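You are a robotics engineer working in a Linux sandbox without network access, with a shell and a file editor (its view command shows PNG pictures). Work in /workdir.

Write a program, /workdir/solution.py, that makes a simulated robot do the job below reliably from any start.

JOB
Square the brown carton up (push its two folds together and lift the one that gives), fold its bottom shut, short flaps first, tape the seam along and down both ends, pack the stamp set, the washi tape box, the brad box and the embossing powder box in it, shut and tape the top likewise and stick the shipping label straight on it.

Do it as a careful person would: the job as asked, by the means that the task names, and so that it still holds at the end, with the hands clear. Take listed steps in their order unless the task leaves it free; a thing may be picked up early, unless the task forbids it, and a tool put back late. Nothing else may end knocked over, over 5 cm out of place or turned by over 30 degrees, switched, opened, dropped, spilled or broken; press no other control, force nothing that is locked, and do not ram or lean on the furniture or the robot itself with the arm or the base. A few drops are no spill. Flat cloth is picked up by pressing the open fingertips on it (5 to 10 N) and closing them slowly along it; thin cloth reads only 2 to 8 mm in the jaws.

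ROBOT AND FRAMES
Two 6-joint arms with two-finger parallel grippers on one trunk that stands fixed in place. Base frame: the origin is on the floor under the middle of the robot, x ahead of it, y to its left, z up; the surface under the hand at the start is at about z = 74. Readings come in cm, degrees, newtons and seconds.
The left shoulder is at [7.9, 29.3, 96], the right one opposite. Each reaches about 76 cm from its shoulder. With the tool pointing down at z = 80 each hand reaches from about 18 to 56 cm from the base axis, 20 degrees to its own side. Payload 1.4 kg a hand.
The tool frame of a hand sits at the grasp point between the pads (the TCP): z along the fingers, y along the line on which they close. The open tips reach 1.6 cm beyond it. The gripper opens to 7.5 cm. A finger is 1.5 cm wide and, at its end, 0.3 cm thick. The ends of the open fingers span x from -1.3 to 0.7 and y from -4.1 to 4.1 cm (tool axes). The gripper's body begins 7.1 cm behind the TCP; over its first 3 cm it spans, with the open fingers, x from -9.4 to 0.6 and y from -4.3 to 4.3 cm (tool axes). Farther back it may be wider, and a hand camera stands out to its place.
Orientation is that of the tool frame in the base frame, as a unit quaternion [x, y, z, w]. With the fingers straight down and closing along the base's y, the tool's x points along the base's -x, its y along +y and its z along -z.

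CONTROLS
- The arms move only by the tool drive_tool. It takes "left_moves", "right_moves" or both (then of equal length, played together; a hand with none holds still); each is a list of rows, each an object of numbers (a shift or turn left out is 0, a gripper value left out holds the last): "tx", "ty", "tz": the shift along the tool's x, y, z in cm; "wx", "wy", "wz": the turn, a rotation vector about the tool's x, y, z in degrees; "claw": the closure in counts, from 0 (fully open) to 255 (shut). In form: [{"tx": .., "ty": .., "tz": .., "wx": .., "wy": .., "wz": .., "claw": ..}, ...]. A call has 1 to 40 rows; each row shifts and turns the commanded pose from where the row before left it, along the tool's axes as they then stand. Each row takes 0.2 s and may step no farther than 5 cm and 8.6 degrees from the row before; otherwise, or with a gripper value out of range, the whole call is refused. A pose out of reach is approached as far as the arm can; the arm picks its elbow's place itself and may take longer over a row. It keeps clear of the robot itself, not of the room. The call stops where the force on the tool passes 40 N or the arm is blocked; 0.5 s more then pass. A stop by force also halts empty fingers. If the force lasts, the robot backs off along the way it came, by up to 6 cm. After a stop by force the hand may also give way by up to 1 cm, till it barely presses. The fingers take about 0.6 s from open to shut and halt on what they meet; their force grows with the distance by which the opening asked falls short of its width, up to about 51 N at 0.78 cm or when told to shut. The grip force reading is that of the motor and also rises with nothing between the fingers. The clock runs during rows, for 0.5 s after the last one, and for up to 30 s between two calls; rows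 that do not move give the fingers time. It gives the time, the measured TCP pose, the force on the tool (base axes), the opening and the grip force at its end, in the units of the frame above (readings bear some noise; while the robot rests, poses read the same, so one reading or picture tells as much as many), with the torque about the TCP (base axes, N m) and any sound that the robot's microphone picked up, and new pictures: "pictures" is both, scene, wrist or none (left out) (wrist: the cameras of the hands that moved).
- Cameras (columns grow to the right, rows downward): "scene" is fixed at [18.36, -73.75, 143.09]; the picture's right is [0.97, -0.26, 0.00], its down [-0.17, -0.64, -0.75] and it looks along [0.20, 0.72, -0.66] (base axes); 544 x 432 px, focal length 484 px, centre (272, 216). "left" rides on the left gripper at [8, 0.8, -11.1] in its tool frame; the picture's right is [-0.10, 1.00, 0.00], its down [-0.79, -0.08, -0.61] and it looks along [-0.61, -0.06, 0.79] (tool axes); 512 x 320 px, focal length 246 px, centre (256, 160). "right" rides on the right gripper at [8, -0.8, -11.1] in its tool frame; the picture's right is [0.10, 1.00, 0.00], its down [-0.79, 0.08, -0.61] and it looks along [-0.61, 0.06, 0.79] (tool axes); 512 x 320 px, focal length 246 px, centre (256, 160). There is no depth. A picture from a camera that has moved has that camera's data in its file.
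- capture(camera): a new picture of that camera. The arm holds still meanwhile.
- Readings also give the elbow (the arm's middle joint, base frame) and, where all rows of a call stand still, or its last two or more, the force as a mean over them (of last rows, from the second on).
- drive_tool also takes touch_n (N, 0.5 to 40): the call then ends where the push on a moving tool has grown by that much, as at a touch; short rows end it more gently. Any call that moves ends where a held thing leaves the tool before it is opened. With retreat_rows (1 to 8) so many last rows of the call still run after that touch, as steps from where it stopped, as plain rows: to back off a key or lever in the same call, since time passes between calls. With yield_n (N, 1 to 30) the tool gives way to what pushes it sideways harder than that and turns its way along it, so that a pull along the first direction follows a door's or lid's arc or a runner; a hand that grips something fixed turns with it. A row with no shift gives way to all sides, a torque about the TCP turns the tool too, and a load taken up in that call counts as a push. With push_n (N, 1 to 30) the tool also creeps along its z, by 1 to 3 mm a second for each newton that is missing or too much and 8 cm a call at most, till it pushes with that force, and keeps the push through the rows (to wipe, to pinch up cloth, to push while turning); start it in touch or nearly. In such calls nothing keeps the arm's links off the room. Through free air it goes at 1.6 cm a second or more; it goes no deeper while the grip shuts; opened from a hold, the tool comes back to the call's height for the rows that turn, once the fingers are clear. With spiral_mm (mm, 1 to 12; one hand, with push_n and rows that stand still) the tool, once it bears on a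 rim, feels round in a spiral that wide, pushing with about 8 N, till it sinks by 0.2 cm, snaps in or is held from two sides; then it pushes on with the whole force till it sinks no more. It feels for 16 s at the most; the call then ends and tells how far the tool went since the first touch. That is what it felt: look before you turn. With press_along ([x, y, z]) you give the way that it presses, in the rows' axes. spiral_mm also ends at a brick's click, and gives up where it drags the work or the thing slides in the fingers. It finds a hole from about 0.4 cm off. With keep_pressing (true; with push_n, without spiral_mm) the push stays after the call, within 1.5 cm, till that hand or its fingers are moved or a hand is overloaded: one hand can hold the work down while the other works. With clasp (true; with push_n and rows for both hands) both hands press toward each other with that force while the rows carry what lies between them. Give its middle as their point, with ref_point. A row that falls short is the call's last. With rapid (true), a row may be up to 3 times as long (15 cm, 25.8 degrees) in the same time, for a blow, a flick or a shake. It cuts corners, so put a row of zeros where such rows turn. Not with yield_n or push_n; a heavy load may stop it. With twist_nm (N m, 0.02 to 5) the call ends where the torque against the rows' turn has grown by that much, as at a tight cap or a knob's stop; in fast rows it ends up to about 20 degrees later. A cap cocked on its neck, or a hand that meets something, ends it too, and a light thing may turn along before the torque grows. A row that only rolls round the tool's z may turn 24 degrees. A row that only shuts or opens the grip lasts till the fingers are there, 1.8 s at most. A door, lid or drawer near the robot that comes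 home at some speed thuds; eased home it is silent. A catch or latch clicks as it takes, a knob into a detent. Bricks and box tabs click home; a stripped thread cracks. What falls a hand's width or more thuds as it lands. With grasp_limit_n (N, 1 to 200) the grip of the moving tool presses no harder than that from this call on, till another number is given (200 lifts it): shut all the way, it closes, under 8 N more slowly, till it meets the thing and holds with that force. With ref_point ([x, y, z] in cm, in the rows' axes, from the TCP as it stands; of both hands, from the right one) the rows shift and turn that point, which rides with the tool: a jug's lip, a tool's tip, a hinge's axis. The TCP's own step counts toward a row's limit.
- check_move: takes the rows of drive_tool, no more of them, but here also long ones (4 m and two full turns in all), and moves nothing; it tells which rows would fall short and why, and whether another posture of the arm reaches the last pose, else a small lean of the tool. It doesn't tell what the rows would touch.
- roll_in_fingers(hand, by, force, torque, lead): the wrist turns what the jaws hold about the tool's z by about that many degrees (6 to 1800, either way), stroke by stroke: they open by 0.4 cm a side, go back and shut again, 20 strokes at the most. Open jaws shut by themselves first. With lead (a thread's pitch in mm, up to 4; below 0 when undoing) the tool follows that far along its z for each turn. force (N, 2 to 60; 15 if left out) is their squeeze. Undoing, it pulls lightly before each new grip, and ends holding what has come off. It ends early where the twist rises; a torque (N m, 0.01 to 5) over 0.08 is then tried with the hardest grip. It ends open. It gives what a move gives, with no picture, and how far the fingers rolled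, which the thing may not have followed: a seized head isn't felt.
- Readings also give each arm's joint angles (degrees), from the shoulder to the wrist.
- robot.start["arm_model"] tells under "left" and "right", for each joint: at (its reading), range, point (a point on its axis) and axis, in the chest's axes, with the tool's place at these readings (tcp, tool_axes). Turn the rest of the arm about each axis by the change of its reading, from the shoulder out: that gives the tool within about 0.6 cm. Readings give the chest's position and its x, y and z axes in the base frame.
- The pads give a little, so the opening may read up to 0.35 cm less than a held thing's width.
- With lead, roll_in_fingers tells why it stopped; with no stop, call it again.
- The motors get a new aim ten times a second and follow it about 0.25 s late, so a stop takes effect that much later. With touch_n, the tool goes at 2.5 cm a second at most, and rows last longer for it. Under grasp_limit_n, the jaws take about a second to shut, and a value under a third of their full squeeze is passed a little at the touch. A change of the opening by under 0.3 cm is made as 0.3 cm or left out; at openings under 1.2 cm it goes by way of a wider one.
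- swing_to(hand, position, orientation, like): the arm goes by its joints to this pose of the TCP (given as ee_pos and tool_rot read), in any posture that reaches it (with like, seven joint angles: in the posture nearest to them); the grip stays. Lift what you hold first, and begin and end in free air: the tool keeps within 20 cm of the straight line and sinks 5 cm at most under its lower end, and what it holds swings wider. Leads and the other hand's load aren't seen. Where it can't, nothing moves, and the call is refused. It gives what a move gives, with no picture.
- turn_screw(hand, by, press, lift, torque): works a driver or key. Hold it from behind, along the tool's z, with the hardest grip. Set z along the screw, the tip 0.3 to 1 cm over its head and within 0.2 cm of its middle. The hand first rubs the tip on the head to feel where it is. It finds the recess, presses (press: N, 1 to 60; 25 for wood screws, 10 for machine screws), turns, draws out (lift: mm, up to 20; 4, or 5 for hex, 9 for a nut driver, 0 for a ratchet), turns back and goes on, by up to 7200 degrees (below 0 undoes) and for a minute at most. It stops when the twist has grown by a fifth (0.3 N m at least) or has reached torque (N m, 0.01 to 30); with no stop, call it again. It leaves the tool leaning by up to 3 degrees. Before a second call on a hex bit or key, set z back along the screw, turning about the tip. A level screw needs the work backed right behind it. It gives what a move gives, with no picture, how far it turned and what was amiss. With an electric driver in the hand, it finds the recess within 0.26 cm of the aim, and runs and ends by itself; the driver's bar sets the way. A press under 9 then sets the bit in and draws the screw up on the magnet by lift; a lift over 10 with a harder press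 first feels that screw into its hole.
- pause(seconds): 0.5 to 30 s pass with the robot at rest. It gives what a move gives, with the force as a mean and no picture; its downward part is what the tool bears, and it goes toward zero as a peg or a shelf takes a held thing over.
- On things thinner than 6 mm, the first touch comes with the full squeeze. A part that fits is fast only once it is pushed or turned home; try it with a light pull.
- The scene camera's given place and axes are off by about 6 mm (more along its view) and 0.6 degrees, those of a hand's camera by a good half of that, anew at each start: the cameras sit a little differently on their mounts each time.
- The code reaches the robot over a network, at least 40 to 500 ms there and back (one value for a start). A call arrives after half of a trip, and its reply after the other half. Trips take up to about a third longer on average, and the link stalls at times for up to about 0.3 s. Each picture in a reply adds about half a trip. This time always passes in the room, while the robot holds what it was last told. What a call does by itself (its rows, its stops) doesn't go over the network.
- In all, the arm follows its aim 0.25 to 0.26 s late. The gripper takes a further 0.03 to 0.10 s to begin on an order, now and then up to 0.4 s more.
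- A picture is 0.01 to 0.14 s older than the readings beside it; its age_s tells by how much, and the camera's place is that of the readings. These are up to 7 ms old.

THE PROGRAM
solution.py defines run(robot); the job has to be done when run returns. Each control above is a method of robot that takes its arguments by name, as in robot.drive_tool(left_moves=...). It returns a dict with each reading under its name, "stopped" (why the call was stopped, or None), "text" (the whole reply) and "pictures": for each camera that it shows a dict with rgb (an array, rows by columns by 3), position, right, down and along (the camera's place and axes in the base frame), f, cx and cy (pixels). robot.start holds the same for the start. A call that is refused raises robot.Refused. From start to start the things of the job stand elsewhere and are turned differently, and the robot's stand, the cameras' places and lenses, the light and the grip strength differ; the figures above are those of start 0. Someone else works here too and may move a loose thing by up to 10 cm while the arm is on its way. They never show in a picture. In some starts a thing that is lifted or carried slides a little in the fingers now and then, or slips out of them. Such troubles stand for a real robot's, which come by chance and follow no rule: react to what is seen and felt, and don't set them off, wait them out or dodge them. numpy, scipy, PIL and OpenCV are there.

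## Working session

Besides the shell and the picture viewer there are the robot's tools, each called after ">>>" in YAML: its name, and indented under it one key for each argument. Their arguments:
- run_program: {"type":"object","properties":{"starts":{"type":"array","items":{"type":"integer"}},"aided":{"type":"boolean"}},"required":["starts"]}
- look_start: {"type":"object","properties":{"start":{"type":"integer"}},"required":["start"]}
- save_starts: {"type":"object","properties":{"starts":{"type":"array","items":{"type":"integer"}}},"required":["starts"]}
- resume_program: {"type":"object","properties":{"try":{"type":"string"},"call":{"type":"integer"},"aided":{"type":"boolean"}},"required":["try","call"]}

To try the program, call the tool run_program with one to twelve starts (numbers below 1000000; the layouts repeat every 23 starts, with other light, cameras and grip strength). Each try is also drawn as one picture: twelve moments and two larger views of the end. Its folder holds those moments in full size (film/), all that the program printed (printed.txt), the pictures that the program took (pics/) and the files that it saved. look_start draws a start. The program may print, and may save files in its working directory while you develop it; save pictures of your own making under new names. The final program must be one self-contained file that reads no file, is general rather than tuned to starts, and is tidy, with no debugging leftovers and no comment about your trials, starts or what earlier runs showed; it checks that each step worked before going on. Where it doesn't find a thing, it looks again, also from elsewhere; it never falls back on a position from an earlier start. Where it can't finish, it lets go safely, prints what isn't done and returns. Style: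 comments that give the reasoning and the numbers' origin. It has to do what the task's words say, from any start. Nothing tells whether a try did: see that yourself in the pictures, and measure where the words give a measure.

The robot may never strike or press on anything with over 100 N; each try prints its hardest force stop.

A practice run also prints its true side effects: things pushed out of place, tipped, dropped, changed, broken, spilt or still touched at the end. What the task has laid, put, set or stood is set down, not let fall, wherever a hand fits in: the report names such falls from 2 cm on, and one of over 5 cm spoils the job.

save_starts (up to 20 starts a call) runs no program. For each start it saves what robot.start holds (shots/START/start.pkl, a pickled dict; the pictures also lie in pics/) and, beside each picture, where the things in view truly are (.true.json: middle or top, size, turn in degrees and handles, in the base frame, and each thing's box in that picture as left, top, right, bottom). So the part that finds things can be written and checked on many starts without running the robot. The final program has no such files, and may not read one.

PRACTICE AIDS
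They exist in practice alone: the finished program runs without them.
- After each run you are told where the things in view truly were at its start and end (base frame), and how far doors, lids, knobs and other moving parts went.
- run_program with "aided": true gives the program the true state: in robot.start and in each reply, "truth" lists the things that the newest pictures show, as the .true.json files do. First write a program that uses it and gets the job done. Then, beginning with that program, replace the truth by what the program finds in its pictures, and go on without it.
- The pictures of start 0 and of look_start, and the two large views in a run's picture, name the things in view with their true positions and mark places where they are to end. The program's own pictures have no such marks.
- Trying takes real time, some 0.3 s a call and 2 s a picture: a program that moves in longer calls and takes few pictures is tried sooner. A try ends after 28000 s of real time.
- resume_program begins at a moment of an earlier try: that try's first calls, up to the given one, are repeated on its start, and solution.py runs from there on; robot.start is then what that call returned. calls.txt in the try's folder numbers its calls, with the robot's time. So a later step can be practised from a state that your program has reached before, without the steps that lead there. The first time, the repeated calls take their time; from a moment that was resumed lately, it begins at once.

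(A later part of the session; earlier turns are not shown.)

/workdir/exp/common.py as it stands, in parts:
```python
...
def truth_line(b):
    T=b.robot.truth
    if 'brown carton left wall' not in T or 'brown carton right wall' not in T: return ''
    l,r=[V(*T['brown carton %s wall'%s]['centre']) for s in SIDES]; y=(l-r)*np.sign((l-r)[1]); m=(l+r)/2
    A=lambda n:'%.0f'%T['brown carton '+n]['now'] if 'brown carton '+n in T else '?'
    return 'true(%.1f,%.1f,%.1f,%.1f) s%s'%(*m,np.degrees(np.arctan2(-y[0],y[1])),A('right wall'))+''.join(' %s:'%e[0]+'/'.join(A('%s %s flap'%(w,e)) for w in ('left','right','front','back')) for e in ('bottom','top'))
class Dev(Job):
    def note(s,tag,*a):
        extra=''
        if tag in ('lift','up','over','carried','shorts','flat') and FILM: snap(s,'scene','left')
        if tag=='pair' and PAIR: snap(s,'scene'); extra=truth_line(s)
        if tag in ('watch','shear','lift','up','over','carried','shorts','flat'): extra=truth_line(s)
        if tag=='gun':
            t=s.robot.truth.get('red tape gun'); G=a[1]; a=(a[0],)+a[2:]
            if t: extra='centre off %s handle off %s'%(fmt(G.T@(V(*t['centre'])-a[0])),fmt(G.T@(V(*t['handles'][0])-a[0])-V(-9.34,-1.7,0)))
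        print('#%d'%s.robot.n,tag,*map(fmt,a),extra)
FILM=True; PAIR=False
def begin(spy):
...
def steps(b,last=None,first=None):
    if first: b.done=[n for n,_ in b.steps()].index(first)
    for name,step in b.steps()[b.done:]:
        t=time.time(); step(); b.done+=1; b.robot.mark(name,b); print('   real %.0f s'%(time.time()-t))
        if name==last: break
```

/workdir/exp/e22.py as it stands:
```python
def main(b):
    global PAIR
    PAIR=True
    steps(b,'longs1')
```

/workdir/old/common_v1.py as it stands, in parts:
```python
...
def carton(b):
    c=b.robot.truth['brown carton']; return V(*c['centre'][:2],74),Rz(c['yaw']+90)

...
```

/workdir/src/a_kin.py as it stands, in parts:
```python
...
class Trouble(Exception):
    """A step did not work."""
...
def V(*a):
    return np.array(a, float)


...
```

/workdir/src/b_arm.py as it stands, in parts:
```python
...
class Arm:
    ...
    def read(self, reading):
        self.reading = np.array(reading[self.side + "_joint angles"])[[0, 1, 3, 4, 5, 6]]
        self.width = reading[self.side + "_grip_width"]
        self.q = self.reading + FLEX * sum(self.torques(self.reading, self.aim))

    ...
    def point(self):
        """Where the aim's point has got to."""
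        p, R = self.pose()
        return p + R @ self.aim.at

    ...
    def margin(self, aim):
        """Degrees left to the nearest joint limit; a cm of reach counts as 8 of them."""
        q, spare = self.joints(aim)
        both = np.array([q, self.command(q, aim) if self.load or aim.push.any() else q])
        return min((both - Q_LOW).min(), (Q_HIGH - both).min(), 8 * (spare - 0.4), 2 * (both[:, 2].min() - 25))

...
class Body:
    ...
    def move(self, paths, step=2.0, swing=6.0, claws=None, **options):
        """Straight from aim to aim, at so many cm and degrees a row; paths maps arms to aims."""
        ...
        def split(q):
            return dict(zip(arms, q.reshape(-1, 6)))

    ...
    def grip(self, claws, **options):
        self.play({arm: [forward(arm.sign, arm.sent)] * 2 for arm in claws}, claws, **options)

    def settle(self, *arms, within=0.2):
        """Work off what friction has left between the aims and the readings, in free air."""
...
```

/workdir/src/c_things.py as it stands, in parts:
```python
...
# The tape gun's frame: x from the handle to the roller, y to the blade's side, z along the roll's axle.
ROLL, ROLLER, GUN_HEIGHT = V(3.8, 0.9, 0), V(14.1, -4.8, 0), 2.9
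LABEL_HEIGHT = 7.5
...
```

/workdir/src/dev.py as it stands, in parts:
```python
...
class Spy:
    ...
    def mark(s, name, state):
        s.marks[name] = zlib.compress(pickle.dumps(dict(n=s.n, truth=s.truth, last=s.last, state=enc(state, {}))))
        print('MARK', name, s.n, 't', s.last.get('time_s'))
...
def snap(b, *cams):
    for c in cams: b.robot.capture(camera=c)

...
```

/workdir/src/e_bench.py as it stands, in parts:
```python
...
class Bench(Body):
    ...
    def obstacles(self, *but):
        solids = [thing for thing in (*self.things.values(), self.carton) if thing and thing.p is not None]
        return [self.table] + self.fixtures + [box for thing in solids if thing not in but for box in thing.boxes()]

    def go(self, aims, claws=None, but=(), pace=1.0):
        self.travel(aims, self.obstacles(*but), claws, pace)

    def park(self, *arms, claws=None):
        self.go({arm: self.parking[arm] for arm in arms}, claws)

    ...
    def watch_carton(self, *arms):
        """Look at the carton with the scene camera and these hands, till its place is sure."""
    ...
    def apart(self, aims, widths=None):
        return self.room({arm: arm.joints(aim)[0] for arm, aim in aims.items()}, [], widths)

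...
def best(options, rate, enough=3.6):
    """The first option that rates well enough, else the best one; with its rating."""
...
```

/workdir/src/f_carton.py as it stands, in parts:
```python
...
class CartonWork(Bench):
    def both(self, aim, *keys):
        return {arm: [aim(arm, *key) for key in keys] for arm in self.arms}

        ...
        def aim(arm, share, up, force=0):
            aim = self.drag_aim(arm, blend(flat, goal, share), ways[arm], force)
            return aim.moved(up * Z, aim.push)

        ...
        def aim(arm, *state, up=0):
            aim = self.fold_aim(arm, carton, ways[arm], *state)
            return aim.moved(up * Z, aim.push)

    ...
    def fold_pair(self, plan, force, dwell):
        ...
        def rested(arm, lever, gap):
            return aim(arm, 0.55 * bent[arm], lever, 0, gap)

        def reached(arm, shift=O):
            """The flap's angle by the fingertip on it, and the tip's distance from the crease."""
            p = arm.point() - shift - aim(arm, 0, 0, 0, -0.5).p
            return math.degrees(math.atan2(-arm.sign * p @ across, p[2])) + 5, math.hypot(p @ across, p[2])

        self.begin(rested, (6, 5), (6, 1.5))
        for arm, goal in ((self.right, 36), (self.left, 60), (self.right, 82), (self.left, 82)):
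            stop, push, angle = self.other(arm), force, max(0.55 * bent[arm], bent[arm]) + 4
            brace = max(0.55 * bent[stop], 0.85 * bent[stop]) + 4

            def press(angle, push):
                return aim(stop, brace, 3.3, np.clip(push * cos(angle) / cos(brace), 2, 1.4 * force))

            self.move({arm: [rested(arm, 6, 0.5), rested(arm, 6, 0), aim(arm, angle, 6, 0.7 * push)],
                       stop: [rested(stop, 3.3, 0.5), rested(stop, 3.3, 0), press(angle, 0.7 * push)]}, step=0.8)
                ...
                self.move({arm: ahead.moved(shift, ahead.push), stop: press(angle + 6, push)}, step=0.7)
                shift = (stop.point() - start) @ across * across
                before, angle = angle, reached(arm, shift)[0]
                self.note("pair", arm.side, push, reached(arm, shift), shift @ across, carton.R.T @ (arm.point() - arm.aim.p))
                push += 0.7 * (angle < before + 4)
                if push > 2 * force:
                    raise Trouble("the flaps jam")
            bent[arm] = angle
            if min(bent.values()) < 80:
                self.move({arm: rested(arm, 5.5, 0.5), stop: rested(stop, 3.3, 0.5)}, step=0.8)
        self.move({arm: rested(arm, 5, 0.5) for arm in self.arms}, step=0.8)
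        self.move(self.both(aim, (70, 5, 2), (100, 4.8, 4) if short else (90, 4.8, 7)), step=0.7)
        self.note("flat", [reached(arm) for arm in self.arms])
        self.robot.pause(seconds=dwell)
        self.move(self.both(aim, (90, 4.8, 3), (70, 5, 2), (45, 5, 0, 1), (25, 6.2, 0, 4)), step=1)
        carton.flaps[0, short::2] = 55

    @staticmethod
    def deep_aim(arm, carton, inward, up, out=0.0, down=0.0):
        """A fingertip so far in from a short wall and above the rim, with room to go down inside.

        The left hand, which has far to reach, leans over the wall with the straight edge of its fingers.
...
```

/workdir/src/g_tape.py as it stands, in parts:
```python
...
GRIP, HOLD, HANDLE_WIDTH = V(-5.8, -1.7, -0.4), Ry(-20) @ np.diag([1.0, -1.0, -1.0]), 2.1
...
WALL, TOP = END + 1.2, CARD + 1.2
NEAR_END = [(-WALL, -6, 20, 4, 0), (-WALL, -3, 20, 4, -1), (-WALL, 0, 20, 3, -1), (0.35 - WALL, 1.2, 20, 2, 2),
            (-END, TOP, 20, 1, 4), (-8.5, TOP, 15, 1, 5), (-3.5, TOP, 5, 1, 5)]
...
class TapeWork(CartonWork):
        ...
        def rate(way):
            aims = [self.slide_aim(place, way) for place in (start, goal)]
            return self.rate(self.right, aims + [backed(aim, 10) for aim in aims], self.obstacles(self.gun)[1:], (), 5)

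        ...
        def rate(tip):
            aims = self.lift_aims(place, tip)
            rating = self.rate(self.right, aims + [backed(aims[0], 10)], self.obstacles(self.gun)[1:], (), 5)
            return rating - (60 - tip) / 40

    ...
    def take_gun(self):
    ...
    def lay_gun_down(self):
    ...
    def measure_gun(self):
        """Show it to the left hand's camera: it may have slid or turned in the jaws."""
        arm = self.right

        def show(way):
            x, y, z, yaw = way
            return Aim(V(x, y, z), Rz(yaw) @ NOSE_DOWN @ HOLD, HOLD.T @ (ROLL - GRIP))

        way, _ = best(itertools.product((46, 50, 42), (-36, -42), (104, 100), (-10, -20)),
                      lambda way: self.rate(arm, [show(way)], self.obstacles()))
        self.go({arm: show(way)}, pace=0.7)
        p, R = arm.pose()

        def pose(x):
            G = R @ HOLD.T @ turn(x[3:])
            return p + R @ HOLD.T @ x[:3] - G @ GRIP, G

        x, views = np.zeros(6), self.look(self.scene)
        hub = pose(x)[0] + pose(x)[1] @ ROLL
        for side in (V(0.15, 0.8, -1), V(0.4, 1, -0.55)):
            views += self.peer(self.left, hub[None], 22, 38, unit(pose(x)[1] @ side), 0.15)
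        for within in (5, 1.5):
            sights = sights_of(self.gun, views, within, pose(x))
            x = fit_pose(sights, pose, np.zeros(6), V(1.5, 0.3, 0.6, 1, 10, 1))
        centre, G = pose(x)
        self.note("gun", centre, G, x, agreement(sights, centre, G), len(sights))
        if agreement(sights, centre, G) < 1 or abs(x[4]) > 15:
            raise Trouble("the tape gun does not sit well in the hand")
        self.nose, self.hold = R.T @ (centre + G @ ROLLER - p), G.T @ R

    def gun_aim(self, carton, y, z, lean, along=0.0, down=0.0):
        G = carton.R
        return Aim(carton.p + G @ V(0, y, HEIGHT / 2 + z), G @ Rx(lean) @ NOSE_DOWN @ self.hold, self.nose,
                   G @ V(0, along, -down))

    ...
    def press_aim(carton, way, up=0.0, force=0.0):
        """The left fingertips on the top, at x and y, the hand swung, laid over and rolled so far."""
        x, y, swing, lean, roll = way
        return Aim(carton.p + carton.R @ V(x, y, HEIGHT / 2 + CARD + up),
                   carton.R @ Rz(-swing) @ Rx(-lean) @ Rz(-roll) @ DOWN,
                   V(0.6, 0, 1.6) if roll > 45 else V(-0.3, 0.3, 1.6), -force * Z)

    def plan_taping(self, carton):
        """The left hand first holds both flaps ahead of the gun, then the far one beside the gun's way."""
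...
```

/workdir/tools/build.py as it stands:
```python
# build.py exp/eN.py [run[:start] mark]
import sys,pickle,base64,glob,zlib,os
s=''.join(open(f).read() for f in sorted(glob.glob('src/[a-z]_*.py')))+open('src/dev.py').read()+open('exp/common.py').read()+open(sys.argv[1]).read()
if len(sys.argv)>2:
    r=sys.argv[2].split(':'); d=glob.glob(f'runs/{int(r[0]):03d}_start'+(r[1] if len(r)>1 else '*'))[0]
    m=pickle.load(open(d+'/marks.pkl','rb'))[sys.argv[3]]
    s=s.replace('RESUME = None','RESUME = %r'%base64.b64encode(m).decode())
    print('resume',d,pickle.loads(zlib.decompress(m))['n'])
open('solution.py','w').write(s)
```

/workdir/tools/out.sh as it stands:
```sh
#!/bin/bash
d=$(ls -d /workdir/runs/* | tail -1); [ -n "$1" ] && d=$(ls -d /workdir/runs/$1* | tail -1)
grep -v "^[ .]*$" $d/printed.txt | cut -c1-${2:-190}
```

```bash
cd /workdir && python - <<'EOF'
s=open('src/f_carton.py').read()
s=s.replace("((self.right, 36), (self.left, 60), (self.right, 82), (self.left, 82))","((self.right, 34), (self.left, 52), (self.right, 66), (self.left, 68))")
s=s.replace('''            if min(bent.values()) < 80:
                self.move({arm: rested(arm, 5.5, 0.5), stop: rested(stop, 3.3, 0.5)}, step=0.8)
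        self.move({arm: rested(arm, 5, 0.5) for arm in self.arms}, step=0.8)
        self.move(self.both(aim, (70, 5, 2), (100, 4.8, 4) if short else (90, 4.8, 7)), step=0.7)
        self.note("flat", [reached(arm) for arm in self.arms])
''','''            self.move({arm: rested(arm, 5.5, 0.5), stop: rested(stop, 3.3, 0.5)}, step=0.8)
        # From here on the pushes point down enough for the table to hold the carton.
        self.move(self.both(rested, (5.3, 0.5)), step=0.8)
        self.move(self.both(aim, (60, 5.3, 0.5 * force), (75, 5.3, force)), step=0.7)
        for push in force * V(1.3, 1.6, 2):
            self.move(self.both(aim, (90, 5.1, push)), step=0.7)
            self.note("flat", [reached(arm) for arm in self.arms])
            if min(reached(arm)[0] for arm in self.arms) > 84:
                break
        else:
            raise Trouble("the flaps do not lie down")
''')
open('src/f_carton.py','w').write(s)
s=open('exp/common.py').read()
s=s.replace("        if tag=='pair' and PAIR:","        if tag in QUIET: return\n        if tag in ('roll','press') and ROLLS: snap(s,*ROLLS); extra=truth_line(s)\n        if tag=='pair' and PAIR:").replace("FILM=True; PAIR=False","FILM=True; PAIR=False; ROLLS=(); QUIET=('pair',)")
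open('exp/common.py','w').write(s)
open('exp/e22.py','w').write('''def main(b):
    global ROLLS
    ROLLS=('scene',)
    steps(b,'taped1')
    b.watch_carton(*b.arms)
''')
EOF
python tools/build.py exp/e22.py 66 shorts1
```

```text
resume runs/066_start13 158
```

>>> resume_program:
  try: "066_start13"
  call: 158
  aided: true

```text
start 13: the program ran to its end; ended at 584 s after 150 calls; force stops 0; side effects: none; picture: runs/068_start13/film.png
truly, at the start (base frame, cm): brown carton middle [36.8, -6.3, 74.2], turned -91.0 degrees; stamp set middle [31.6, 10.8, 75.5], turned -42.0 degrees; brown carton inside top [32.6, -6.2, 81.3], turned -91.0 degrees; washi tape box middle [28.4, 20.3, 75.9], turned 1.0 degrees; brad box middle [46.5, 8.0, 75.2], turned 86.0 degrees; embossing powder box middle [46.3, 18.0, 75.7], turned 12.0 degrees; shipping label middle [56.2, 17.2, 81.5], turned -87.0 degrees; brown carton left bottom flap middle [28.9, -3.1, 74.8], turned to 0.0 degrees (shut 90.0, open 0.0); brown carton front bottom flap middle [28.4, -6.1, 74.2], turned to 0.0 degrees (shut 90.0, open 0.0); brown carton back bottom flap middle [28.1, -20.1, 75.1], turned to 0.0 degrees (shut 90.0, open 0.0); brown carton left wall middle [36.9, -3.3, 74.8], turned to 2.0 degrees (shut 90.0, open 0.0); brown carton right bottom flap middle [28.4, -23.1, 74.4], turned to -0.0 degrees (shut 90.0, open 0.0); brown carton back wall middle [36.5, -20.3, 75.1], turned to 178.0 degrees (shut 90.0, open 0.0); brown carton right wall middle [36.4, -23.3, 74.4], turned to 2.0 degrees (shut 90.0, open 0.0); brown carton left top flap middle [44.9, -3.5, 74.8], turned to 0.0 degrees (shut 90.0, open 0.0); brown carton front top flap middle [45.2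, -6.5, 74.2], turned to 0.0 degrees (shut 90.0, open 0.0)
truly, at the end (base frame, cm): brown carton middle [37.9, -22.1, 85.9], turned -56.0 degrees; stamp set middle [31.6, 11.0, 75.5], turned -40.0 degrees; brown carton inside top [43.8, -18.0, 90.1], turned -56.0 degrees; washi tape box middle [28.4, 20.3, 75.9], turned 1.0 degrees; brad box middle [46.5, 8.0, 75.2], turned 86.0 degrees; embossing powder box middle [46.3, 18.0, 75.7], turned 12.0 degrees; shipping label middle [56.2, 17.2, 81.5], turned -87.0 degrees; brown carton front bottom flap middle [40.9, -20.1, 90.7], turned to 90.8 degrees (shut 90.0, open 0.0); brown carton right bottom flap middle [47.5, -23.5, 89.7], turned to 99.4 degrees (shut 90.0, open 0.0); brown carton left bottom flap middle [40.1, -12.5, 89.9], turned to 96.4 degrees (shut 90.0, open 0.0); brown carton right wall middle [49.6, -26.4, 85.9], turned to 90.4 degrees (shut 90.0, open 0.0); brown carton left wall middle [38.1, -9.5, 85.9], turned to 90.4 degrees (shut 90.0, open 0.0); brown carton back bottom flap middle [46.8, -15.9, 90.7], turned to 90.7 degrees (shut 90.0, open 0.0); brown carton front top flap middle [37.9, -22.1, 77.5], turned to -0.1 degrees (shut 90.0, open 0.0); red tape gun middle [43.7, -47.3, 76.9], turned 27.0 degrees; brown carton right top flap middle [49.5, -26.4, 77.9], turned to -0.0 degrees (shut 90.0, open 0.0)
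truly, parts that move: brown carton left bottom flap turns from 90 (shut) to 0 (open) degrees: 0 at the start, 0 to 97.1 on the way, 96.4 at the end; brown carton front bottom flap turns from 90 (shut) to 0 (open) degrees: 0 at the start, 0 to 90.9 on the way, 90.8 at the end; brown carton back bottom flap turns from 90 (shut) to 0 (open) degrees: 0 at the start, 0 to 90.8 on the way, 90.7 at the end; brown carton left wall turns from 90 (shut) to 0 (open) degrees: 2 at the start, 2 to 90.7 on the way, 90.4 at the end; brown carton right bottom flap turns from 90 (shut) to 0 (open) degrees: -0 at the start, -0 to 99.6 on the way, 99.4 at the end; brown carton back wall turns from 90 (shut) to 0 (open) degrees: 178 at the start, 89.4 to 178 on the way, 89.6 at the end; brown carton right wall turns from 90 (shut) to 0 (open) degrees: 2 at the start, 2 to 90.6 on the way, 90.4 at the end; brown carton left top flap turns from 90 (shut) to 0 (open) degrees: 0 at the start, 0 to 1 on the way, 1 at the end
 b:96/99/91/88 t:1/-0/1/1
#253 roll (-11.5 -6 20) [0.1 -0.6 -0.1] true(43.8,-17.9,85.9,35.3) s90 b:97/99/91/91 t:1/-0/-2/1
#255 roll (-11.5 -6 20 4 0) [0.2 -1.1 -0.4] true(43.8,-17.9,85.9,35.3) s90 b:97/99/91/91 t:1/-0/-2/1
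   >>#256 ['heard: rip']
#257 roll (-11.5 -3 20 4 -1) [0.4 -1.1 -0.0] true(43.8,-17.9,85.9,35.3) s90 b:97/99/91/91 t:1/-0/-2/1
   >>#258 ['heard: rip']
#259 roll (-11.5 0 20 3 -1) [0.1 -0.2 0.7] true(43.8,-17.9,85.9,35.3) s90 b:97/99/91/91 t:1/-0/-1/1
#261 roll (-11.2 1.2 20 2 2) [-0.6 1.5 0.1] true(43.8,-17.9,85.9,35.3) s90 b:97/99/91/91 t:1/-0/-1/1
   >>#262 ['heard: rip']
#263 roll (-10.3 1.5 20 1 4) [-0.4 1.4 -0.1] true(43.8,-17.9,85.9,35.3) s90 b:97/99/91/91 t:1/-0/-1/1
#265 roll (-8.5 1.5 15 1 5) [-0.3 0.9 -0.0] true(43.8,-17.9,85.9,35.3) s90 b:97/99/91/91 t:1/-0/-1/1
   >>#266 ['heard: rip, rip']
#267 roll (-3.5 1.5 5 1 5) [-0.0 0.6 0.1] true(43.8,-17.9,85.9,35.3) s90 b:97/99/91/91 t:1/-0/-1/1
#269 press [-0.2 -0.0 -0.7] true(43.8,-18.0,85.9,35.2) s90 b:97/99/91/91 t:1/-0/-1/1
#272 press [-0.1 -0.1 0.0] true(43.8,-18.0,85.9,35.2) s90 b:97/99/91/91 t:1/-0/-1/1
   >>#273 ['heard: rip, rip']
#274 roll (3 1.5 -10 1 5) [0.3 0.6 0.3] true(43.8,-18.0,85.9,35.2) s90 b:97/99/91/91 t:1/-0/-1/1
   >>#275 ['heard: rip, rip']
#276 roll (8 1.5 -28 1 5) [0.7 0.3 0.6] true(43.8,-18.0,85.9,35.2) s90 b:97/99/91/91 t:1/-0/-1/1
#278 roll (10.3 1.5 -38 0.5 4.5) [-0.6 1.1 -2.5] true(43.7,-18.0,85.9,34.9) s90 b:97/99/91/91 t:1/-0/-0/1
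#280 roll (11.2 1.2 -43 -2 3) [-0.6 0.1 -1.5] true(43.7,-18.0,85.9,34.9) s90 b:97/99/91/91 t:1/-0/-0/1
#282 roll (11.5 0 -52 -3.5 1.5) [0.0 -0.0 -0.5] true(43.7,-18.0,85.9,34.9) s90 b:97/99/91/91 t:1/-0/-0/1
#284 roll (11.5 -3 -55 -4 1) [0.2 0.0 -0.1] true(43.7,-18.0,85.9,34.9) s90 b:97/99/91/91 t:1/-0/-0/1
#286 roll (11.5 -6 -55 -4 1) [0.2 0.1 -0.0] true(43.8,-18.0,85.9,35.0) s90 b:97/99/91/91 t:1/-0/-0/1
#288 roll (11.5 -6 -55) [0.1 0.3 -0.0] true(43.8,-18.0,85.9,35.0) s90 b:97/99/91/91 t:1/-0/-0/1
#290 roll (13.0 -5.5 -45) [0.3 0.1 0.1] true(43.8,-18.0,85.9,35.0) s90 b:97/99/91/91 t:1/-0/-0/1
#292 roll (16.0 -4 -35) [0.2 0.2 0.1] true(43.8,-18.0,85.9,35.0) s90 b:97/99/91/91 t:1/-0/-0/1
#294 roll (15.5 5 -25) [0.3 0.2 0.2] true(43.8,-18.0,85.9,35.0) s90 b:96/99/91/91 t:1/-0/-0/1
#296 press [-0.0 -0.1 -0.4] true(43.8,-18.0,85.9,35.0) s90 b:96/99/91/91 t:1/-0/-0/1
   >>#298 ['heard: snap']
MARK taped1 303 t 577.2
   real 115 s
#308 watch C(43.8,-18.3,34.4 s90) 0.29 true(43.9,-17.9,85.9,34.2) s90 b:96/99/91/91 t:1/-0/-0/1
```

```bash
cd /workdir && bash tools/out.sh 068 150 | head -30
```

```text
#158 ways ([-40.0 0.0 0.0] [19.6 -41.8 80.4]) 5.5 0.79 
#163 check C(36.0,-6.4,4.9 s90) 0.41 1 
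#197 flat ((91.3 4.7) (88.4 4.9)) true(35.8,-5.7,85.9,5.1) s87 b:96/99/90/90 t:1/-0/1/1
#204 watch C(35.9,-5.6,4.5 s90) 0.35 true(35.8,-5.7,85.9,5.3) s87 b:96/99/53/53 t:1/-0/1/1
MARK longs1 204 t 404.3
   real 49 s
#204 bring -70.5 C(44.0,-18.0,35.0 s90) 2.2 
#208 check C(35.9,-5.6,4.4 s90) 0.28 0.99 
#211 clamp 20.8 ((38 15 0) (30 45 0)) [-0.1 -0.0 -0.1] [0.2 -0.1 0.2] 
#214 carried true(43.8,-18.1,86.5,34.4) s91 b:96/99/53/53 t:1/-0/1/1
#221 watch C(43.8,-18.4,35.3 s90) 0.36 true(43.6,-18.1,85.9,34.4) s91 b:96/99/53/53 t:1/-0/1/1
MARK placed1 221 t 434.7
   real 22 s
#226 confirm tape  [0.0 -0.0 -0.2] 0.91 
#229 seize tape  2.2 [0.1 0.1 0.2] 
#237 gun [46.8 -41.5 108.2] [-0.3 0.2 -0.5 -0.2 0.1 0.7] 3.0 4 centre off [0.2 -0.3 0.6] handle off [0.2 -0.2 0.9]
#241 watch C(44.0,-18.0,34.7 s90) 0.33 true(43.6,-18.1,85.9,34.4) s91 b:96/99/53/53 t:1/-0/1/1
#245 check C(44.0,-18.6,33.9 s90) 0.38 1.0 
#247 press [-0.1 -0.1 0.2] true(43.6,-18.1,85.9,34.2) s91 b:96/99/91/88 t:1/-0/1/1
#253 roll (-11.5 -6 20) [0.1 -0.6 -0.1] true(43.8,-17.9,85.9,35.3) s90 b:97/99/91/91 t:1/-0/-2/1
#255 roll (-11.5 -6 20 4 0) [0.2 -1.1 -0.4] true(43.8,-17.9,85.9,35.3) s90 b:97/99/91/91 t:1/-0/-2/1
   >>#256 ['heard: rip']
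#257 roll (-11.5 -3 20 4 -1) [0.4 -1.1 -0.0] true(43.8,-17.9,85.9,35.3) s90 b:97/99/91/91 t:1/-0/-2/1
   >>#258 ['heard: rip']
#259 roll (-11.5 0 20 3 -1) [0.1 -0.2 0.7] true(43.8,-17.9,85.9,35.3) s90 b:97/99/91/91 t:1/-0/-1/1
#261 roll (-11.2 1.2 20 2 2) [-0.6 1.5 0.1] true(43.8,-17.9,85.9,35.3) s90 b:97/99/91/91 t:1/-0/-1/1
   >>#262 ['heard: rip']
#263 roll (-10.3 1.5 20 1 4) [-0.4 1.4 -0.1] true(43.8,-17.9,85.9,35.3) s90 b:97/99/91/91 t:1/-0/-1/1
#265 roll (-8.5 1.5 15 1 5) [-0.3 0.9 -0.0] true(43.8,-17.9,85.9,35.3) s90 b:97/99/91/91 t:1/-0/-1/1
   >>#266 ['heard: rip, rip']
```

```bash
cd /workdir && ls runs/068_start13/pics/*.png | tail -24 | sed 's/.*pics.//' | tr '\n' ' '; python - <<'EOF'
import glob,cv2,numpy as np
f=sorted(glob.glob('/workdir/runs/068*/pics/*.png'))
sel=[x for x in f if 'scene' in x][-14:-2:2]
ims=[cv2.resize(cv2.imread(x)[80:340,200:460],None,fx=1.3,fy=1.3,interpolation=cv2.INTER_CUBIC) for x in sel]
top=np.hstack(ims[:5]); b=[cv2.imread(x) for x in f[-3:]]
bot=np.zeros((432,top.shape[1],3),'u1'); x=0
for i in b: bot[:i.shape[0],x:x+i.shape[1]]=i; x+=i.shape[1]
cv2.imwrite('/workdir/v/a.png',np.vstack([top,bot]))
EOF
```

```text
292_scene.png 294_scene.png 296_scene.png 298_scene.png 300_scene.png 302_scene.png 304_scene.png 306_scene.png 309_scene.png 311_scene.png 313_scene.png 315_scene.png 317_scene.png 319_scene.png 321_scene.png 323_scene.png 325_scene.png 327_scene.png 329_scene.png 331_scene.png 333_scene.png 342_left.png 345_right.png 346_scene.png 
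```

View /workdir/v/a.png

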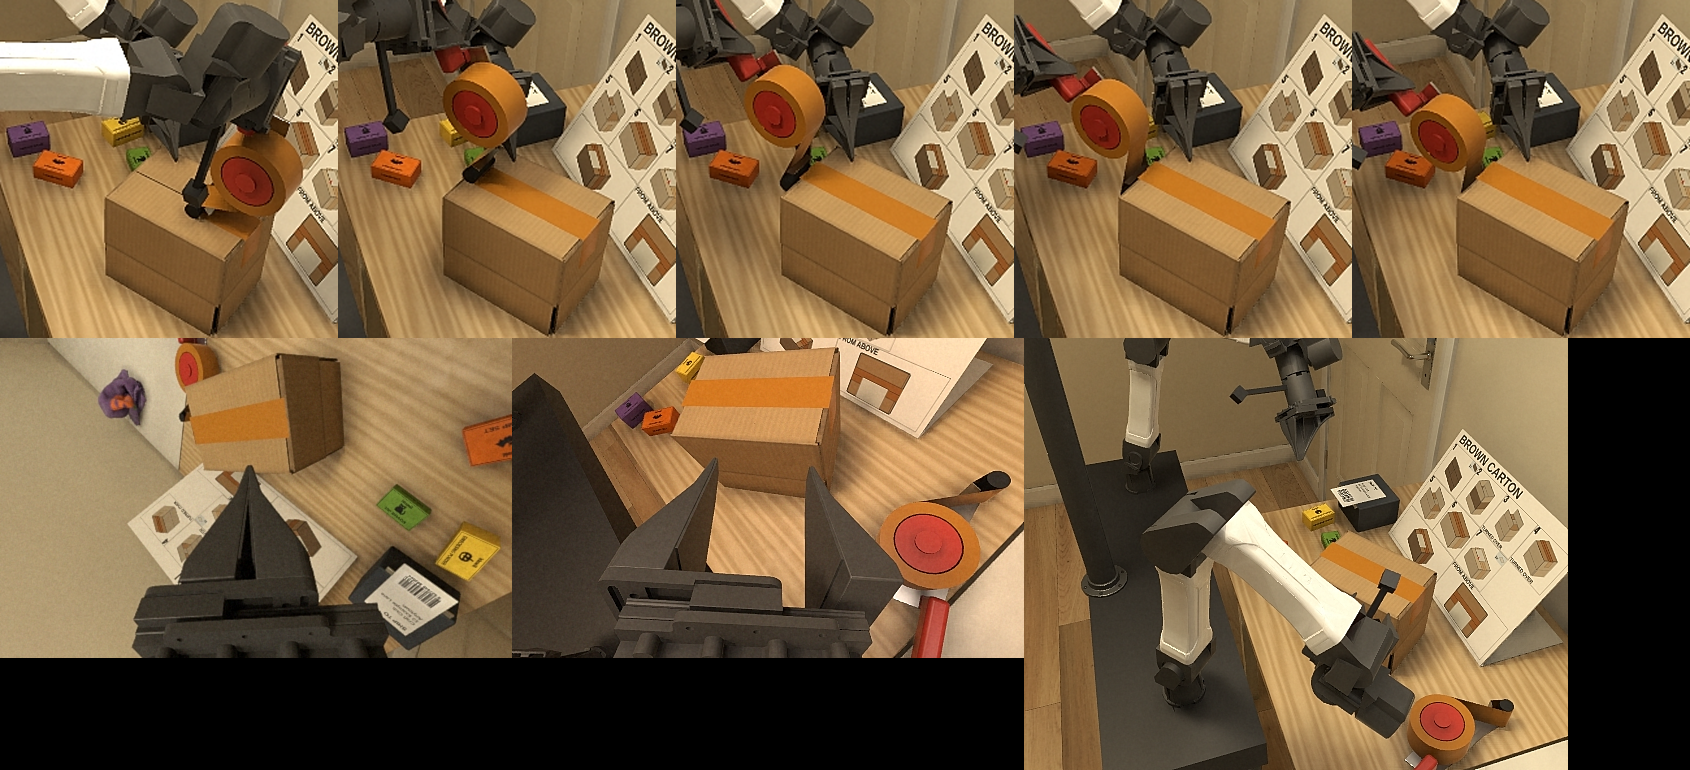

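```bash
cd /workdir && sed -i 's/V(14.1, -4.8, 0), 2.9/V(14.15, -5.05, 0), 2.9/' src/c_things.py && sed -i 's/V(1.5, 0.3, 0.6, 1, 10, 1))/V(1.5, 0.05, 0.6, 0.1, 10, 0.1))/' src/g_tape.py && cat > exp/e23.py <<'EOF'
def main(b):
    left,right=b.arms
    b.take_gun(); b.measure_gun()
    waiting = [b.gun_aim(b.carton, -WALL - gap, z, 20) for z in (-3, -6) for gap in (7, 5, 3.5)]
    b.go({right: best(waiting, lambda aim: b.rate(right, [aim], b.obstacles(), (), HANDLE_WIDTH), 2.5)[0]}, pace=0.7)
    b.watch_carton(left); carton=b.carton
    (ahead,beside),r=b.plan_taping(carton); print(ahead,beside,r)
    def press(way,*keys): b.move({left: [b.press_aim(carton, way, *key) for key in keys]}, step=0.8)
    def roll(keys,step=.5):
        for key in keys:
            b.move({right: b.gun_aim(carton, *key)}, step=step, swing=3)
            b.note("roll", key, carton.R.T @ (right.point() - right.aim.p),carton.R.T@right.push())
    b.go({left: b.press_aim(carton, ahead, 8)}, {left: 7})
    press(ahead, (6.5,), (3, 3), (0, 9), (0, 14)); b.grip({left: 3.5}); carton.flaps[0] = 90
    b.move({right: b.gun_aim(carton, -WALL - 2.5, -6, 20)}); b.settle(right)
    roll([(-WALL, -6, 20)] + NEAR_END)
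    press(ahead, (0,), (4,)); b.go({left: b.press_aim(carton, beside, 3)}, {left: 0}); press(beside, (0,), (0, 11))
    roll([(3, TOP, -15, 1, 5)]); b.robot.mark('mid',b)
    roll([(7, TOP, -35, 0, 5),(8.5,TOP,-45,0,4.5),(9.5,TOP,-52,-1,4),(10.2,TOP,-55,-2,4),(10.9,1.2,-55,-3,3.5),(WALL,.3,-55,-4,2.5),(WALL,-1.5,-55,-6,1),(WALL,-4,-55,-6.5,1)],.3)
    snap(b,'left')
    for psi in (-70,-85):
        print(psi,right.margin(b.gun_aim(carton,WALL,0,psi)),b.apart({right:b.gun_aim(carton,WALL+1,-5,psi),left:left.aim}))
        if b.apart({right:b.gun_aim(carton,WALL+1,-5,psi),left:left.aim})<.5: break
        roll([(WALL+1,-3,-60),(WALL+1,-1,psi),(WALL,-1,psi,-5),(WALL,-5.5,psi,-5,1)])
    roll([(WALL+1,-5,-55),(WALL+5,-3,-40),(WALL+6,8,-25)]); press(beside,(0,),(3,)); b.park(left); b.lay_gun_down()
    b.watch_carton(left)
EOF
python tools/build.py exp/e23.py 68 placed1
```

```text
resume runs/068_start13 221
```

>>> resume_program:
  try: "068_start13"
  call: 221
  aided: true

```text
start 13: the program ran to its end; ended at 540 s after 55 calls; force stops 0; side effects: order box is still touched; order box left is still touched; tape gun is still touched; order box back is still touched; picture: runs/069_start13/film.png
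truly, at the start (base frame, cm): brown carton middle [36.8, -6.3, 74.2], turned -91.0 degrees; stamp set middle [31.6, 10.8, 75.5], turned -42.0 degrees; brown carton inside top [32.6, -6.2, 81.3], turned -91.0 degrees; washi tape box middle [28.4, 20.3, 75.9], turned 1.0 degrees; brad box middle [46.5, 8.0, 75.2], turned 86.0 degrees; embossing powder box middle [46.3, 18.0, 75.7], turned 12.0 degrees; shipping label middle [56.2, 17.2, 81.5], turned -87.0 degrees; brown carton left bottom flap middle [28.9, -3.1, 74.8], turned to 0.0 degrees (shut 90.0, open 0.0); brown carton front bottom flap middle [28.4, -6.1, 74.2], turned to 0.0 degrees (shut 90.0, open 0.0); brown carton back bottom flap middle [28.1, -20.1, 75.1], turned to 0.0 degrees (shut 90.0, open 0.0); brown carton left wall middle [36.9, -3.3, 74.8], turned to 2.0 degrees (shut 90.0, open 0.0); brown carton right bottom flap middle [28.4, -23.1, 74.4], turned to -0.0 degrees (shut 90.0, open 0.0); brown carton back wall middle [36.5, -20.3, 75.1], turned to 178.0 degrees (shut 90.0, open 0.0); brown carton right wall middle [36.4, -23.3, 74.4], turned to 2.0 degrees (shut 90.0, open 0.0); brown carton left top flap middle [44.9, -3.5, 74.8], turned to 0.0 degrees (shut 90.0, open 0.0); brown carton front top flap middle [45.2, -6.5, 74.2], turned to 0.0 degrees (shut 90.0, open 0.0)
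truly, at the end (base frame, cm): brown carton middle [23.2, -4.5, 85.9], turned -44.0 degrees; brad box middle [46.5, 8.0, 75.2], turned 86.0 degrees; shipping label middle [56.2, 17.2, 81.5], turned -87.0 degrees; brown carton right wall middle [35.3, -6.3, 85.9], turned to 92.6 degrees (shut 90.0, open 0.0); brown carton right top flap middle [35.3, -6.3, 77.9], turned to -0.0 degrees (shut 90.0, open 0.0); red tape gun middle [33.0, -3.0, 102.5], turned -53.0 degrees; brown carton right bottom flap middle [32.6, -4.0, 89.8], turned to 98.9 degrees (shut 90.0, open 0.0); brown carton back bottom flap middle [30.5, 3.9, 92.2], turned to 64.8 degrees (shut 90.0, open 0.0); brown carton back wall middle [32.8, 6.2, 85.9], turned to 87.4 degrees (shut 90.0, open 0.0); brown carton front bottom flap middle [25.2, -2.5, 92.8], turned to 53.6 degrees (shut 90.0, open 0.0); brown carton back top flap middle [32.8, 6.1, 77.5], turned to 0.7 degrees (shut 90.0, open 0.0); brown carton left bottom flap middle [23.4, 5.6, 90.0], turned to 95.7 degrees (shut 90.0, open 0.0); brown carton front top flap middle [23.2, -4.6, 77.5], turned to -0.3 degrees (shut 90.0, open 0.0); carton leaflet middle [70.8, -12.6, 87.3], turned -89.0 degrees; label feeder middle [58.8, 17.3, 77.7], turned -87.0 degrees
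truly, parts that move: brown carton left bottom flap turns from 90 (shut) to 0 (open) degrees: 0 at the start, 0 to 97.2 on the way, 95.7 at the end; brown carton front bottom flap turns from 90 (shut) to 0 (open) degrees: 0 at the start, 0 to 90.9 on the way, 53.6 at the end; brown carton back bottom flap turns from 90 (shut) to 0 (open) degrees: 0 at the start, 0 to 90.8 on the way, 64.8 at the end; brown carton left wall turns from 90 (shut) to 0 (open) degrees: 2 at the start, 2 to 90.7 on the way, 87.2 at the end; brown carton right bottom flap turns from 90 (shut) to 0 (open) degrees: -0 at the start, -0 to 99.6 on the way, 98.9 at the end; brown carton back wall turns from 90 (shut) to 0 (open) degrees: 178 at the start, 87.4 to 178 on the way, 87.4 at the end; brown carton right wall turns from 90 (shut) to 0 (open) degrees: 2 at the start, 2 to 92.6 on the way, 92.6 at the end; brown carton left top flap turns from 90 (shut) to 0 (open) degrees: 0 at the start, 0 to 1 on the way, 0.9 at the end
#226 confirm tape  [0.0 0.0 0.1] 0.93 
#232 seize tape  2.2 [-0.0 0.1 0.0] 
#240 gun [46.6 -41.3 108.4] [-0.4 0.0 -0.0 -0.0 1.5 0.0] 2.6 3 centre off [0.4 -0.0 0.5] handle off [0.3 -0.0 0.5]
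#244 watch C(44.0,-18.1,34.6 s90) 0.34 true(43.6,-18.1,85.9,34.4) s91 b:96/99/53/53 t:1/-0/1/1
(0, 6, 0, 40, 90) (5.6, 6, 40, 77, 90) 2.7174556940102477
#250 roll (-11.5 -6 20) [0.2 -0.6 -0.2] [0.1 0.5 -0.8] 
#251 roll (-11.5 -6 20 4 0) [0.4 -1.0 -0.2] [-0.7 4.6 -0.4] 
#252 roll (-11.5 -3 20 4 -1) [0.5 -1.0 -0.2] [-1.3 4.8 0.2] 
   >>#253 ['heard: rip']
#253 roll (-11.5 0 20 3 -1) [0.3 -0.9 0.8] [0.5 3.6 0.1] 
#254 roll (-11.2 1.2 20 2 2) [-0.1 -0.9 -0.5] [0.6 2.5 -1.5] 
#255 roll (-10.3 1.5 20 1 4) [-0.4 -1.6 -2.3] [-0.5 1.2 -0.4] 
#256 roll (-8.5 1.5 15 1 5) [-0.6 -3.1 -2.6] [0.1 2.2 -0.7] 
#257 roll (-3.5 1.5 5 1 5) [-0.7 -7.3 -1.9] [-0.2 5.7 0.2] 
#261 roll (3 1.5 -15 1 5) [-2.8 1.4 -3.2] [-0.8 0.7 0.1] 
MARK mid 261 t 517.1
   >>#262 ['heard: snap']
#262 roll (7 1.5 -35 0 5) [-2.1 0.4 -2.9] [-1.4 1.2 1.7] 
#263 roll (8.5 1.5 -45 0 4.5) [-0.8 0.5 -2.2] [-1.4 1.4 0.9] 
#264 roll (9.5 1.5 -52 -1 4) [-0.6 -0.2 -1.7] [-1.7 1.4 0.8] 
#265 roll (10.2 1.5 -55 -2 4) [-1.0 -1.0 -1.6] [-1.8 1.5 0.8] 
#266 roll (10.9 1.2 -55 -3 3.5) [-1.4 -1.9 -1.1] [-2.1 1.6 1.1] 
#267 roll (11.5 0.3 -55 -4 2.5) [-2.0 -2.9 -0.1] [-1.2 0.9 0.8] 
#268 roll (11.5 -1.5 -55 -6 1) [-3.1 -4.9 1.9] [-1.4 0.4 -0.1] 
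#269 roll (11.5 -4 -55 -6.5 1) [-3.6 -5.9 3.4] [-2.0 0.3 -2.4] 
-70 21.86755663245998 0.22214934576937084
#271 roll (12.5 -5 -55) [-1.0 -2.6 2.7] [-0.4 2.2 -2.9] 
#272 roll (16.5 -3 -40) [-0.2 -2.7 1.5] [-3.2 4.0 0.3] 
   >>#273 ['right hand out of reach, approached as far as the arm can: row 3 (row 3: the arm would meet the other arm; short by 0.6 cm and 1.0 degrees)']
3,-40),(WALL+6,8,-25)]); press(beside,(0,),(3,)); b.park(left); b.lay_gun_down()
    ~~~~^^^^^^^^^^^^^^^^^^^^^^^^^^^^^^^^^^^^^^^^^^^^^^^^^^
  File "solution.py", line 2194, in roll
    b.move({right: b.gun_aim(carton, *key)}, step=step, swing=3)
    ~~~~~~^^^^^^^^^^^^^^^^^^^^^^^^^^^^^^^^^^^^^^^^^^^^^^^^^^^^^^
  File "solution.py", line 367, in move
    self.send(commands, claws, **options)
    ~~~~~~~~~^^^^^^^^^^^^^^^^^^^^^^^^^^^^
  File "solution.py", line 330, in send
    self.play(poses, claws, **options)
    ~~~~~~~~~^^^^^^^^^^^^^^^^^^^^^^^^^
  File "solution.py", line 351, in play
    raise Stopped(reply["stopped"] or "a pose is out of reach")
<run_path>.Stopped: a pose is out of reach
```

```bash
cd /workdir && python - <<'EOF'
s=open('exp/e23.py').read()
s=s.replace('''    roll([(-WALL, -6, 20)] + NEAR_END)
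''','''    roll([(-WALL,-6,20),(-WALL,-6,20,4)])
    wall=(carton.R.T@(right.point()-carton.p))[1]
    roll([(wall,-3,20,4,-1),(wall,0,20,4,-1),(wall,1.7,20,3.5,-.5),(wall+1.5,1.7,20,2,0),(wall+2.2,TOP,20,1,4),(-7.5,TOP,15,1,5),(-3.5,TOP,5,1,5)])
''')
s=s.replace("(WALL+6,8,-25)]","(WALL+4,5,-25)]")
open('exp/e23.py','w').write(s)
EOF
python tools/build.py exp/e23.py 68 placed1
```

```text
resume runs/068_start13 221
```

>>> resume_program:
  try: "068_start13"
  call: 221
  aided: true

```text
start 13: the program ran to its end; ended at 576 s after 64 calls; force stops 0; side effects: none; picture: runs/070_start13/film.png
truly, at the start (base frame, cm): brown carton middle [36.8, -6.3, 74.2], turned -91.0 degrees; stamp set middle [31.6, 10.8, 75.5], turned -42.0 degrees; brown carton inside top [32.6, -6.2, 81.3], turned -91.0 degrees; washi tape box middle [28.4, 20.3, 75.9], turned 1.0 degrees; brad box middle [46.5, 8.0, 75.2], turned 86.0 degrees; embossing powder box middle [46.3, 18.0, 75.7], turned 12.0 degrees; shipping label middle [56.2, 17.2, 81.5], turned -87.0 degrees; brown carton left bottom flap middle [28.9, -3.1, 74.8], turned to 0.0 degrees (shut 90.0, open 0.0); brown carton front bottom flap middle [28.4, -6.1, 74.2], turned to 0.0 degrees (shut 90.0, open 0.0); brown carton back bottom flap middle [28.1, -20.1, 75.1], turned to 0.0 degrees (shut 90.0, open 0.0); brown carton left wall middle [36.9, -3.3, 74.8], turned to 2.0 degrees (shut 90.0, open 0.0); brown carton right bottom flap middle [28.4, -23.1, 74.4], turned to -0.0 degrees (shut 90.0, open 0.0); brown carton back wall middle [36.5, -20.3, 75.1], turned to 178.0 degrees (shut 90.0, open 0.0); brown carton right wall middle [36.4, -23.3, 74.4], turned to 2.0 degrees (shut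 90.0, open 0.0); brown carton left top flap middle [44.9, -3.5, 74.8], turned to 0.0 degrees (shut 90.0, open 0.0); brown carton front top flap middle [45.2, -6.5, 74.2], turned to 0.0 degrees (shut 90.0, open 0.0)
truly, at the end (base frame, cm): brown carton middle [37.9, -22.0, 85.9], turned -56.0 degrees; stamp set middle [31.6, 11.0, 75.5], turned -40.0 degrees; brown carton inside top [43.8, -18.0, 90.1], turned -56.0 degrees; washi tape box middle [28.4, 20.3, 75.9], turned 1.0 degrees; brad box middle [46.5, 8.0, 75.2], turned 86.0 degrees; embossing powder box middle [46.3, 18.0, 75.7], turned 12.0 degrees; shipping label middle [56.2, 17.2, 81.5], turned -87.0 degrees; red tape gun middle [43.4, -47.2, 76.9], turned 27.0 degrees; folded purple t-shirt middle [34.1, -71.4, 75.0], turned -91.0 degrees; folded purple t-shirt middle [33.5, -71.9, 77.0], turned -89.0 degrees; brown carton left bottom flap middle [40.1, -12.4, 89.9], turned to 97.1 degrees (shut 90.0, open 0.0); brown carton left wall middle [38.1, -9.5, 85.9], turned to 90.4 degrees (shut 90.0, open 0.0); brown carton back bottom flap middle [46.7, -15.9, 90.7], turned to 90.8 degrees (shut 90.0, open 0.0); brown carton front bottom flap middle [40.8, -20.0, 90.7], turned to 90.9 degrees (shut 90.0, open 0.0); brown carton right top flap middle [49.5, -26.4, 77.9], turned to -0.0 degrees (shut 90.0, open 0.0); brown carton back wall middle [49.7, -13.8, 85.9], turned to 89.6 degrees (shut 90.0, open 0.0)
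truly, parts that move: brown carton left bottom flap turns from 90 (shut) to 0 (open) degrees: 0 at the start, 0 to 97.4 on the way, 97.1 at the end; brown carton front bottom flap turns from 90 (shut) to 0 (open) degrees: 0 at the start, 0 to 90.9 on the way, 90.9 at the end; brown carton back bottom flap turns from 90 (shut) to 0 (open) degrees: 0 at the start, 0 to 90.8 on the way, 90.8 at the end; brown carton left wall turns from 90 (shut) to 0 (open) degrees: 2 at the start, 2 to 90.6 on the way, 90.4 at the end; brown carton right bottom flap turns from 90 (shut) to 0 (open) degrees: -0 at the start, -0 to 99.4 on the way, 99.4 at the end; brown carton back wall turns from 90 (shut) to 0 (open) degrees: 178 at the start, 89.4 to 178 on the way, 89.6 at the end; brown carton right wall turns from 90 (shut) to 0 (open) degrees: 2 at the start, 2 to 90.6 on the way, 90.4 at the end; brown carton left top flap turns from 90 (shut) to 0 (open) degrees: 0 at the start, 0 to 1 on the way, 0.9 at the end
#226 confirm tape  [0.0 0.0 0.1] 0.9 
#230 seize tape  2.2 [-0.0 -0.0 -0.1] 
#238 gun [46.3 -41.1 108.4] [-0.5 0.0 0.1 -0.0 1.1 0.0] 2.5 3 centre off [0.3 -0.1 0.4] handle off [0.4 -0.0 0.5]
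#242 watch C(44.0,-18.1,34.6 s90) 0.34 true(43.6,-18.1,85.9,34.4) s91 b:96/99/53/53 t:1/-0/1/1
(0, 6, 0, 40, 90) (5.6, 6, 40, 77, 90) 2.248087125540796
#250 roll (-11.5 -6 20) [0.1 -0.3 -0.2] [-0.0 0.3 -0.8] 
#251 roll (-11.5 -6 20 4) [0.4 -0.7 -0.2] [-0.9 4.5 -0.5] 
   >>#252 ['heard: rip']
#252 roll (-12.3 -3 20 4 -1) [0.3 -0.1 0.3] [-0.7 3.9 1.0] 
   >>#253 ['heard: rip']
#253 roll (-12.3 0 20 4 -1) [0.5 -0.0 0.3] [-1.5 4.0 0.5] 
#254 roll (-12.3 1.7 20 3.5 -0.5) [-0.9 4.2 1.2] [1.3 0.9 -0.1] 
#255 roll (-10.8 1.7 20 2 0) [-0.4 2.7 0.5] [-0.3 0.2 -0.3] 
   >>#256 ['heard: rip']
#256 roll (-10.1 1.5 20 1 4) [-0.4 2.0 0.7] [0.7 0.1 -4.7] 
   >>#257 ['heard: rip']
#257 roll (-7.5 1.5 15 1 5) [0.1 0.8 0.8] [0.4 0.9 -6.9] 
   >>#258 ['heard: rip']
#258 roll (-3.5 1.5 5 1 5) [0.6 0.1 0.9] [0.4 0.9 -7.2] 
   >>#262 ['heard: rip, rip']
#262 roll (3 1.5 -15 1 5) [0.7 0.3 0.8] [0.4 0.5 -6.2] 
MARK mid 262 t 519.7
   >>#263 ['heard: rip, rip']
#263 roll (7 1.5 -35 0 5) [0.2 -0.9 0.7] [-1.6 1.8 -3.7] 
   >>#264 ['heard: rip']
#264 roll (8.5 1.5 -45 0 4.5) [-0.3 -1.0 0.4] [-1.0 1.7 -3.9] 
#265 roll (9.5 1.5 -52 -1 4) [-0.6 -1.2 0.3] [-0.8 1.0 -2.9] 
#266 roll (10.2 1.5 -55 -2 4) [-1.1 -1.8 0.2] [-1.2 1.2 -2.3] 
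#267 roll (10.9 1.2 -55 -3 3.5) [-1.7 -2.7 0.4] [-1.3 0.8 -2.1] 
#268 roll (11.5 0.3 -55 -4 2.5) [-2.2 -3.4 1.2] [-0.7 0.4 -1.4] 
#269 roll (11.5 -1.5 -55 -6 1) [-3.4 -5.4 2.7] [-1.2 0.5 -1.3] 
#270 roll (11.5 -4 -55 -6.5 1) [-4.6 -6.8 4.9] [-0.0 0.4 -3.6] 
-70 22.5063673722276 0.3027119486150198
#272 roll (12.5 -5 -55) [-2.5 -4.7 5.6] [0.8 2.4 -7.6] 
#273 roll (16.5 -3 -40) [0.1 0.1 -0.1] [-0.4 0.2 0.6] 
#274 roll (15.5 5 -25) [0.5 0.2 0.2] [-1.1 0.2 0.8] 
   >>#277 ['heard: snap']
#285 watch C(43.8,-18.3,34.3 s90) 0.29 true(43.8,-17.9,85.9,34.2) s90 b:97/99/91/91 t:1/-0/-0/2
```

```bash
cd /workdir && python - <<'EOF'
import glob,cv2,numpy as np
f=sorted(glob.glob('/workdir/runs/070*/pics/*.png')); print([x.split('/')[-1] for x in f[-5:]])
a=cv2.imread(f[-1]); b=cv2.imread(f[-2]); c=cv2.imread(f[-3])
g=sorted(glob.glob('/workdir/runs/068*/pics/*.png'))
d=cv2.imread([x for x in g if '345_right' in x][0])[120:250,350:512]
M=np.zeros((640,1700,3),'u1')
M[:432,:544]=a; M[:320,544:1056]=b; M[320:640,544:1056]=c; d=cv2.resize(d,None,fx=3.9,fy=3.9,interpolation=cv2.INTER_CUBIC); M[:d.shape[0],1060:1060+d.shape[1]]=d
cv2.imwrite('/workdir/v/a.png',M)
EOF
```

```text
['284_left.png', '285_scene.png', '316_left.png', '330_left.png', '331_scene.png']
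```

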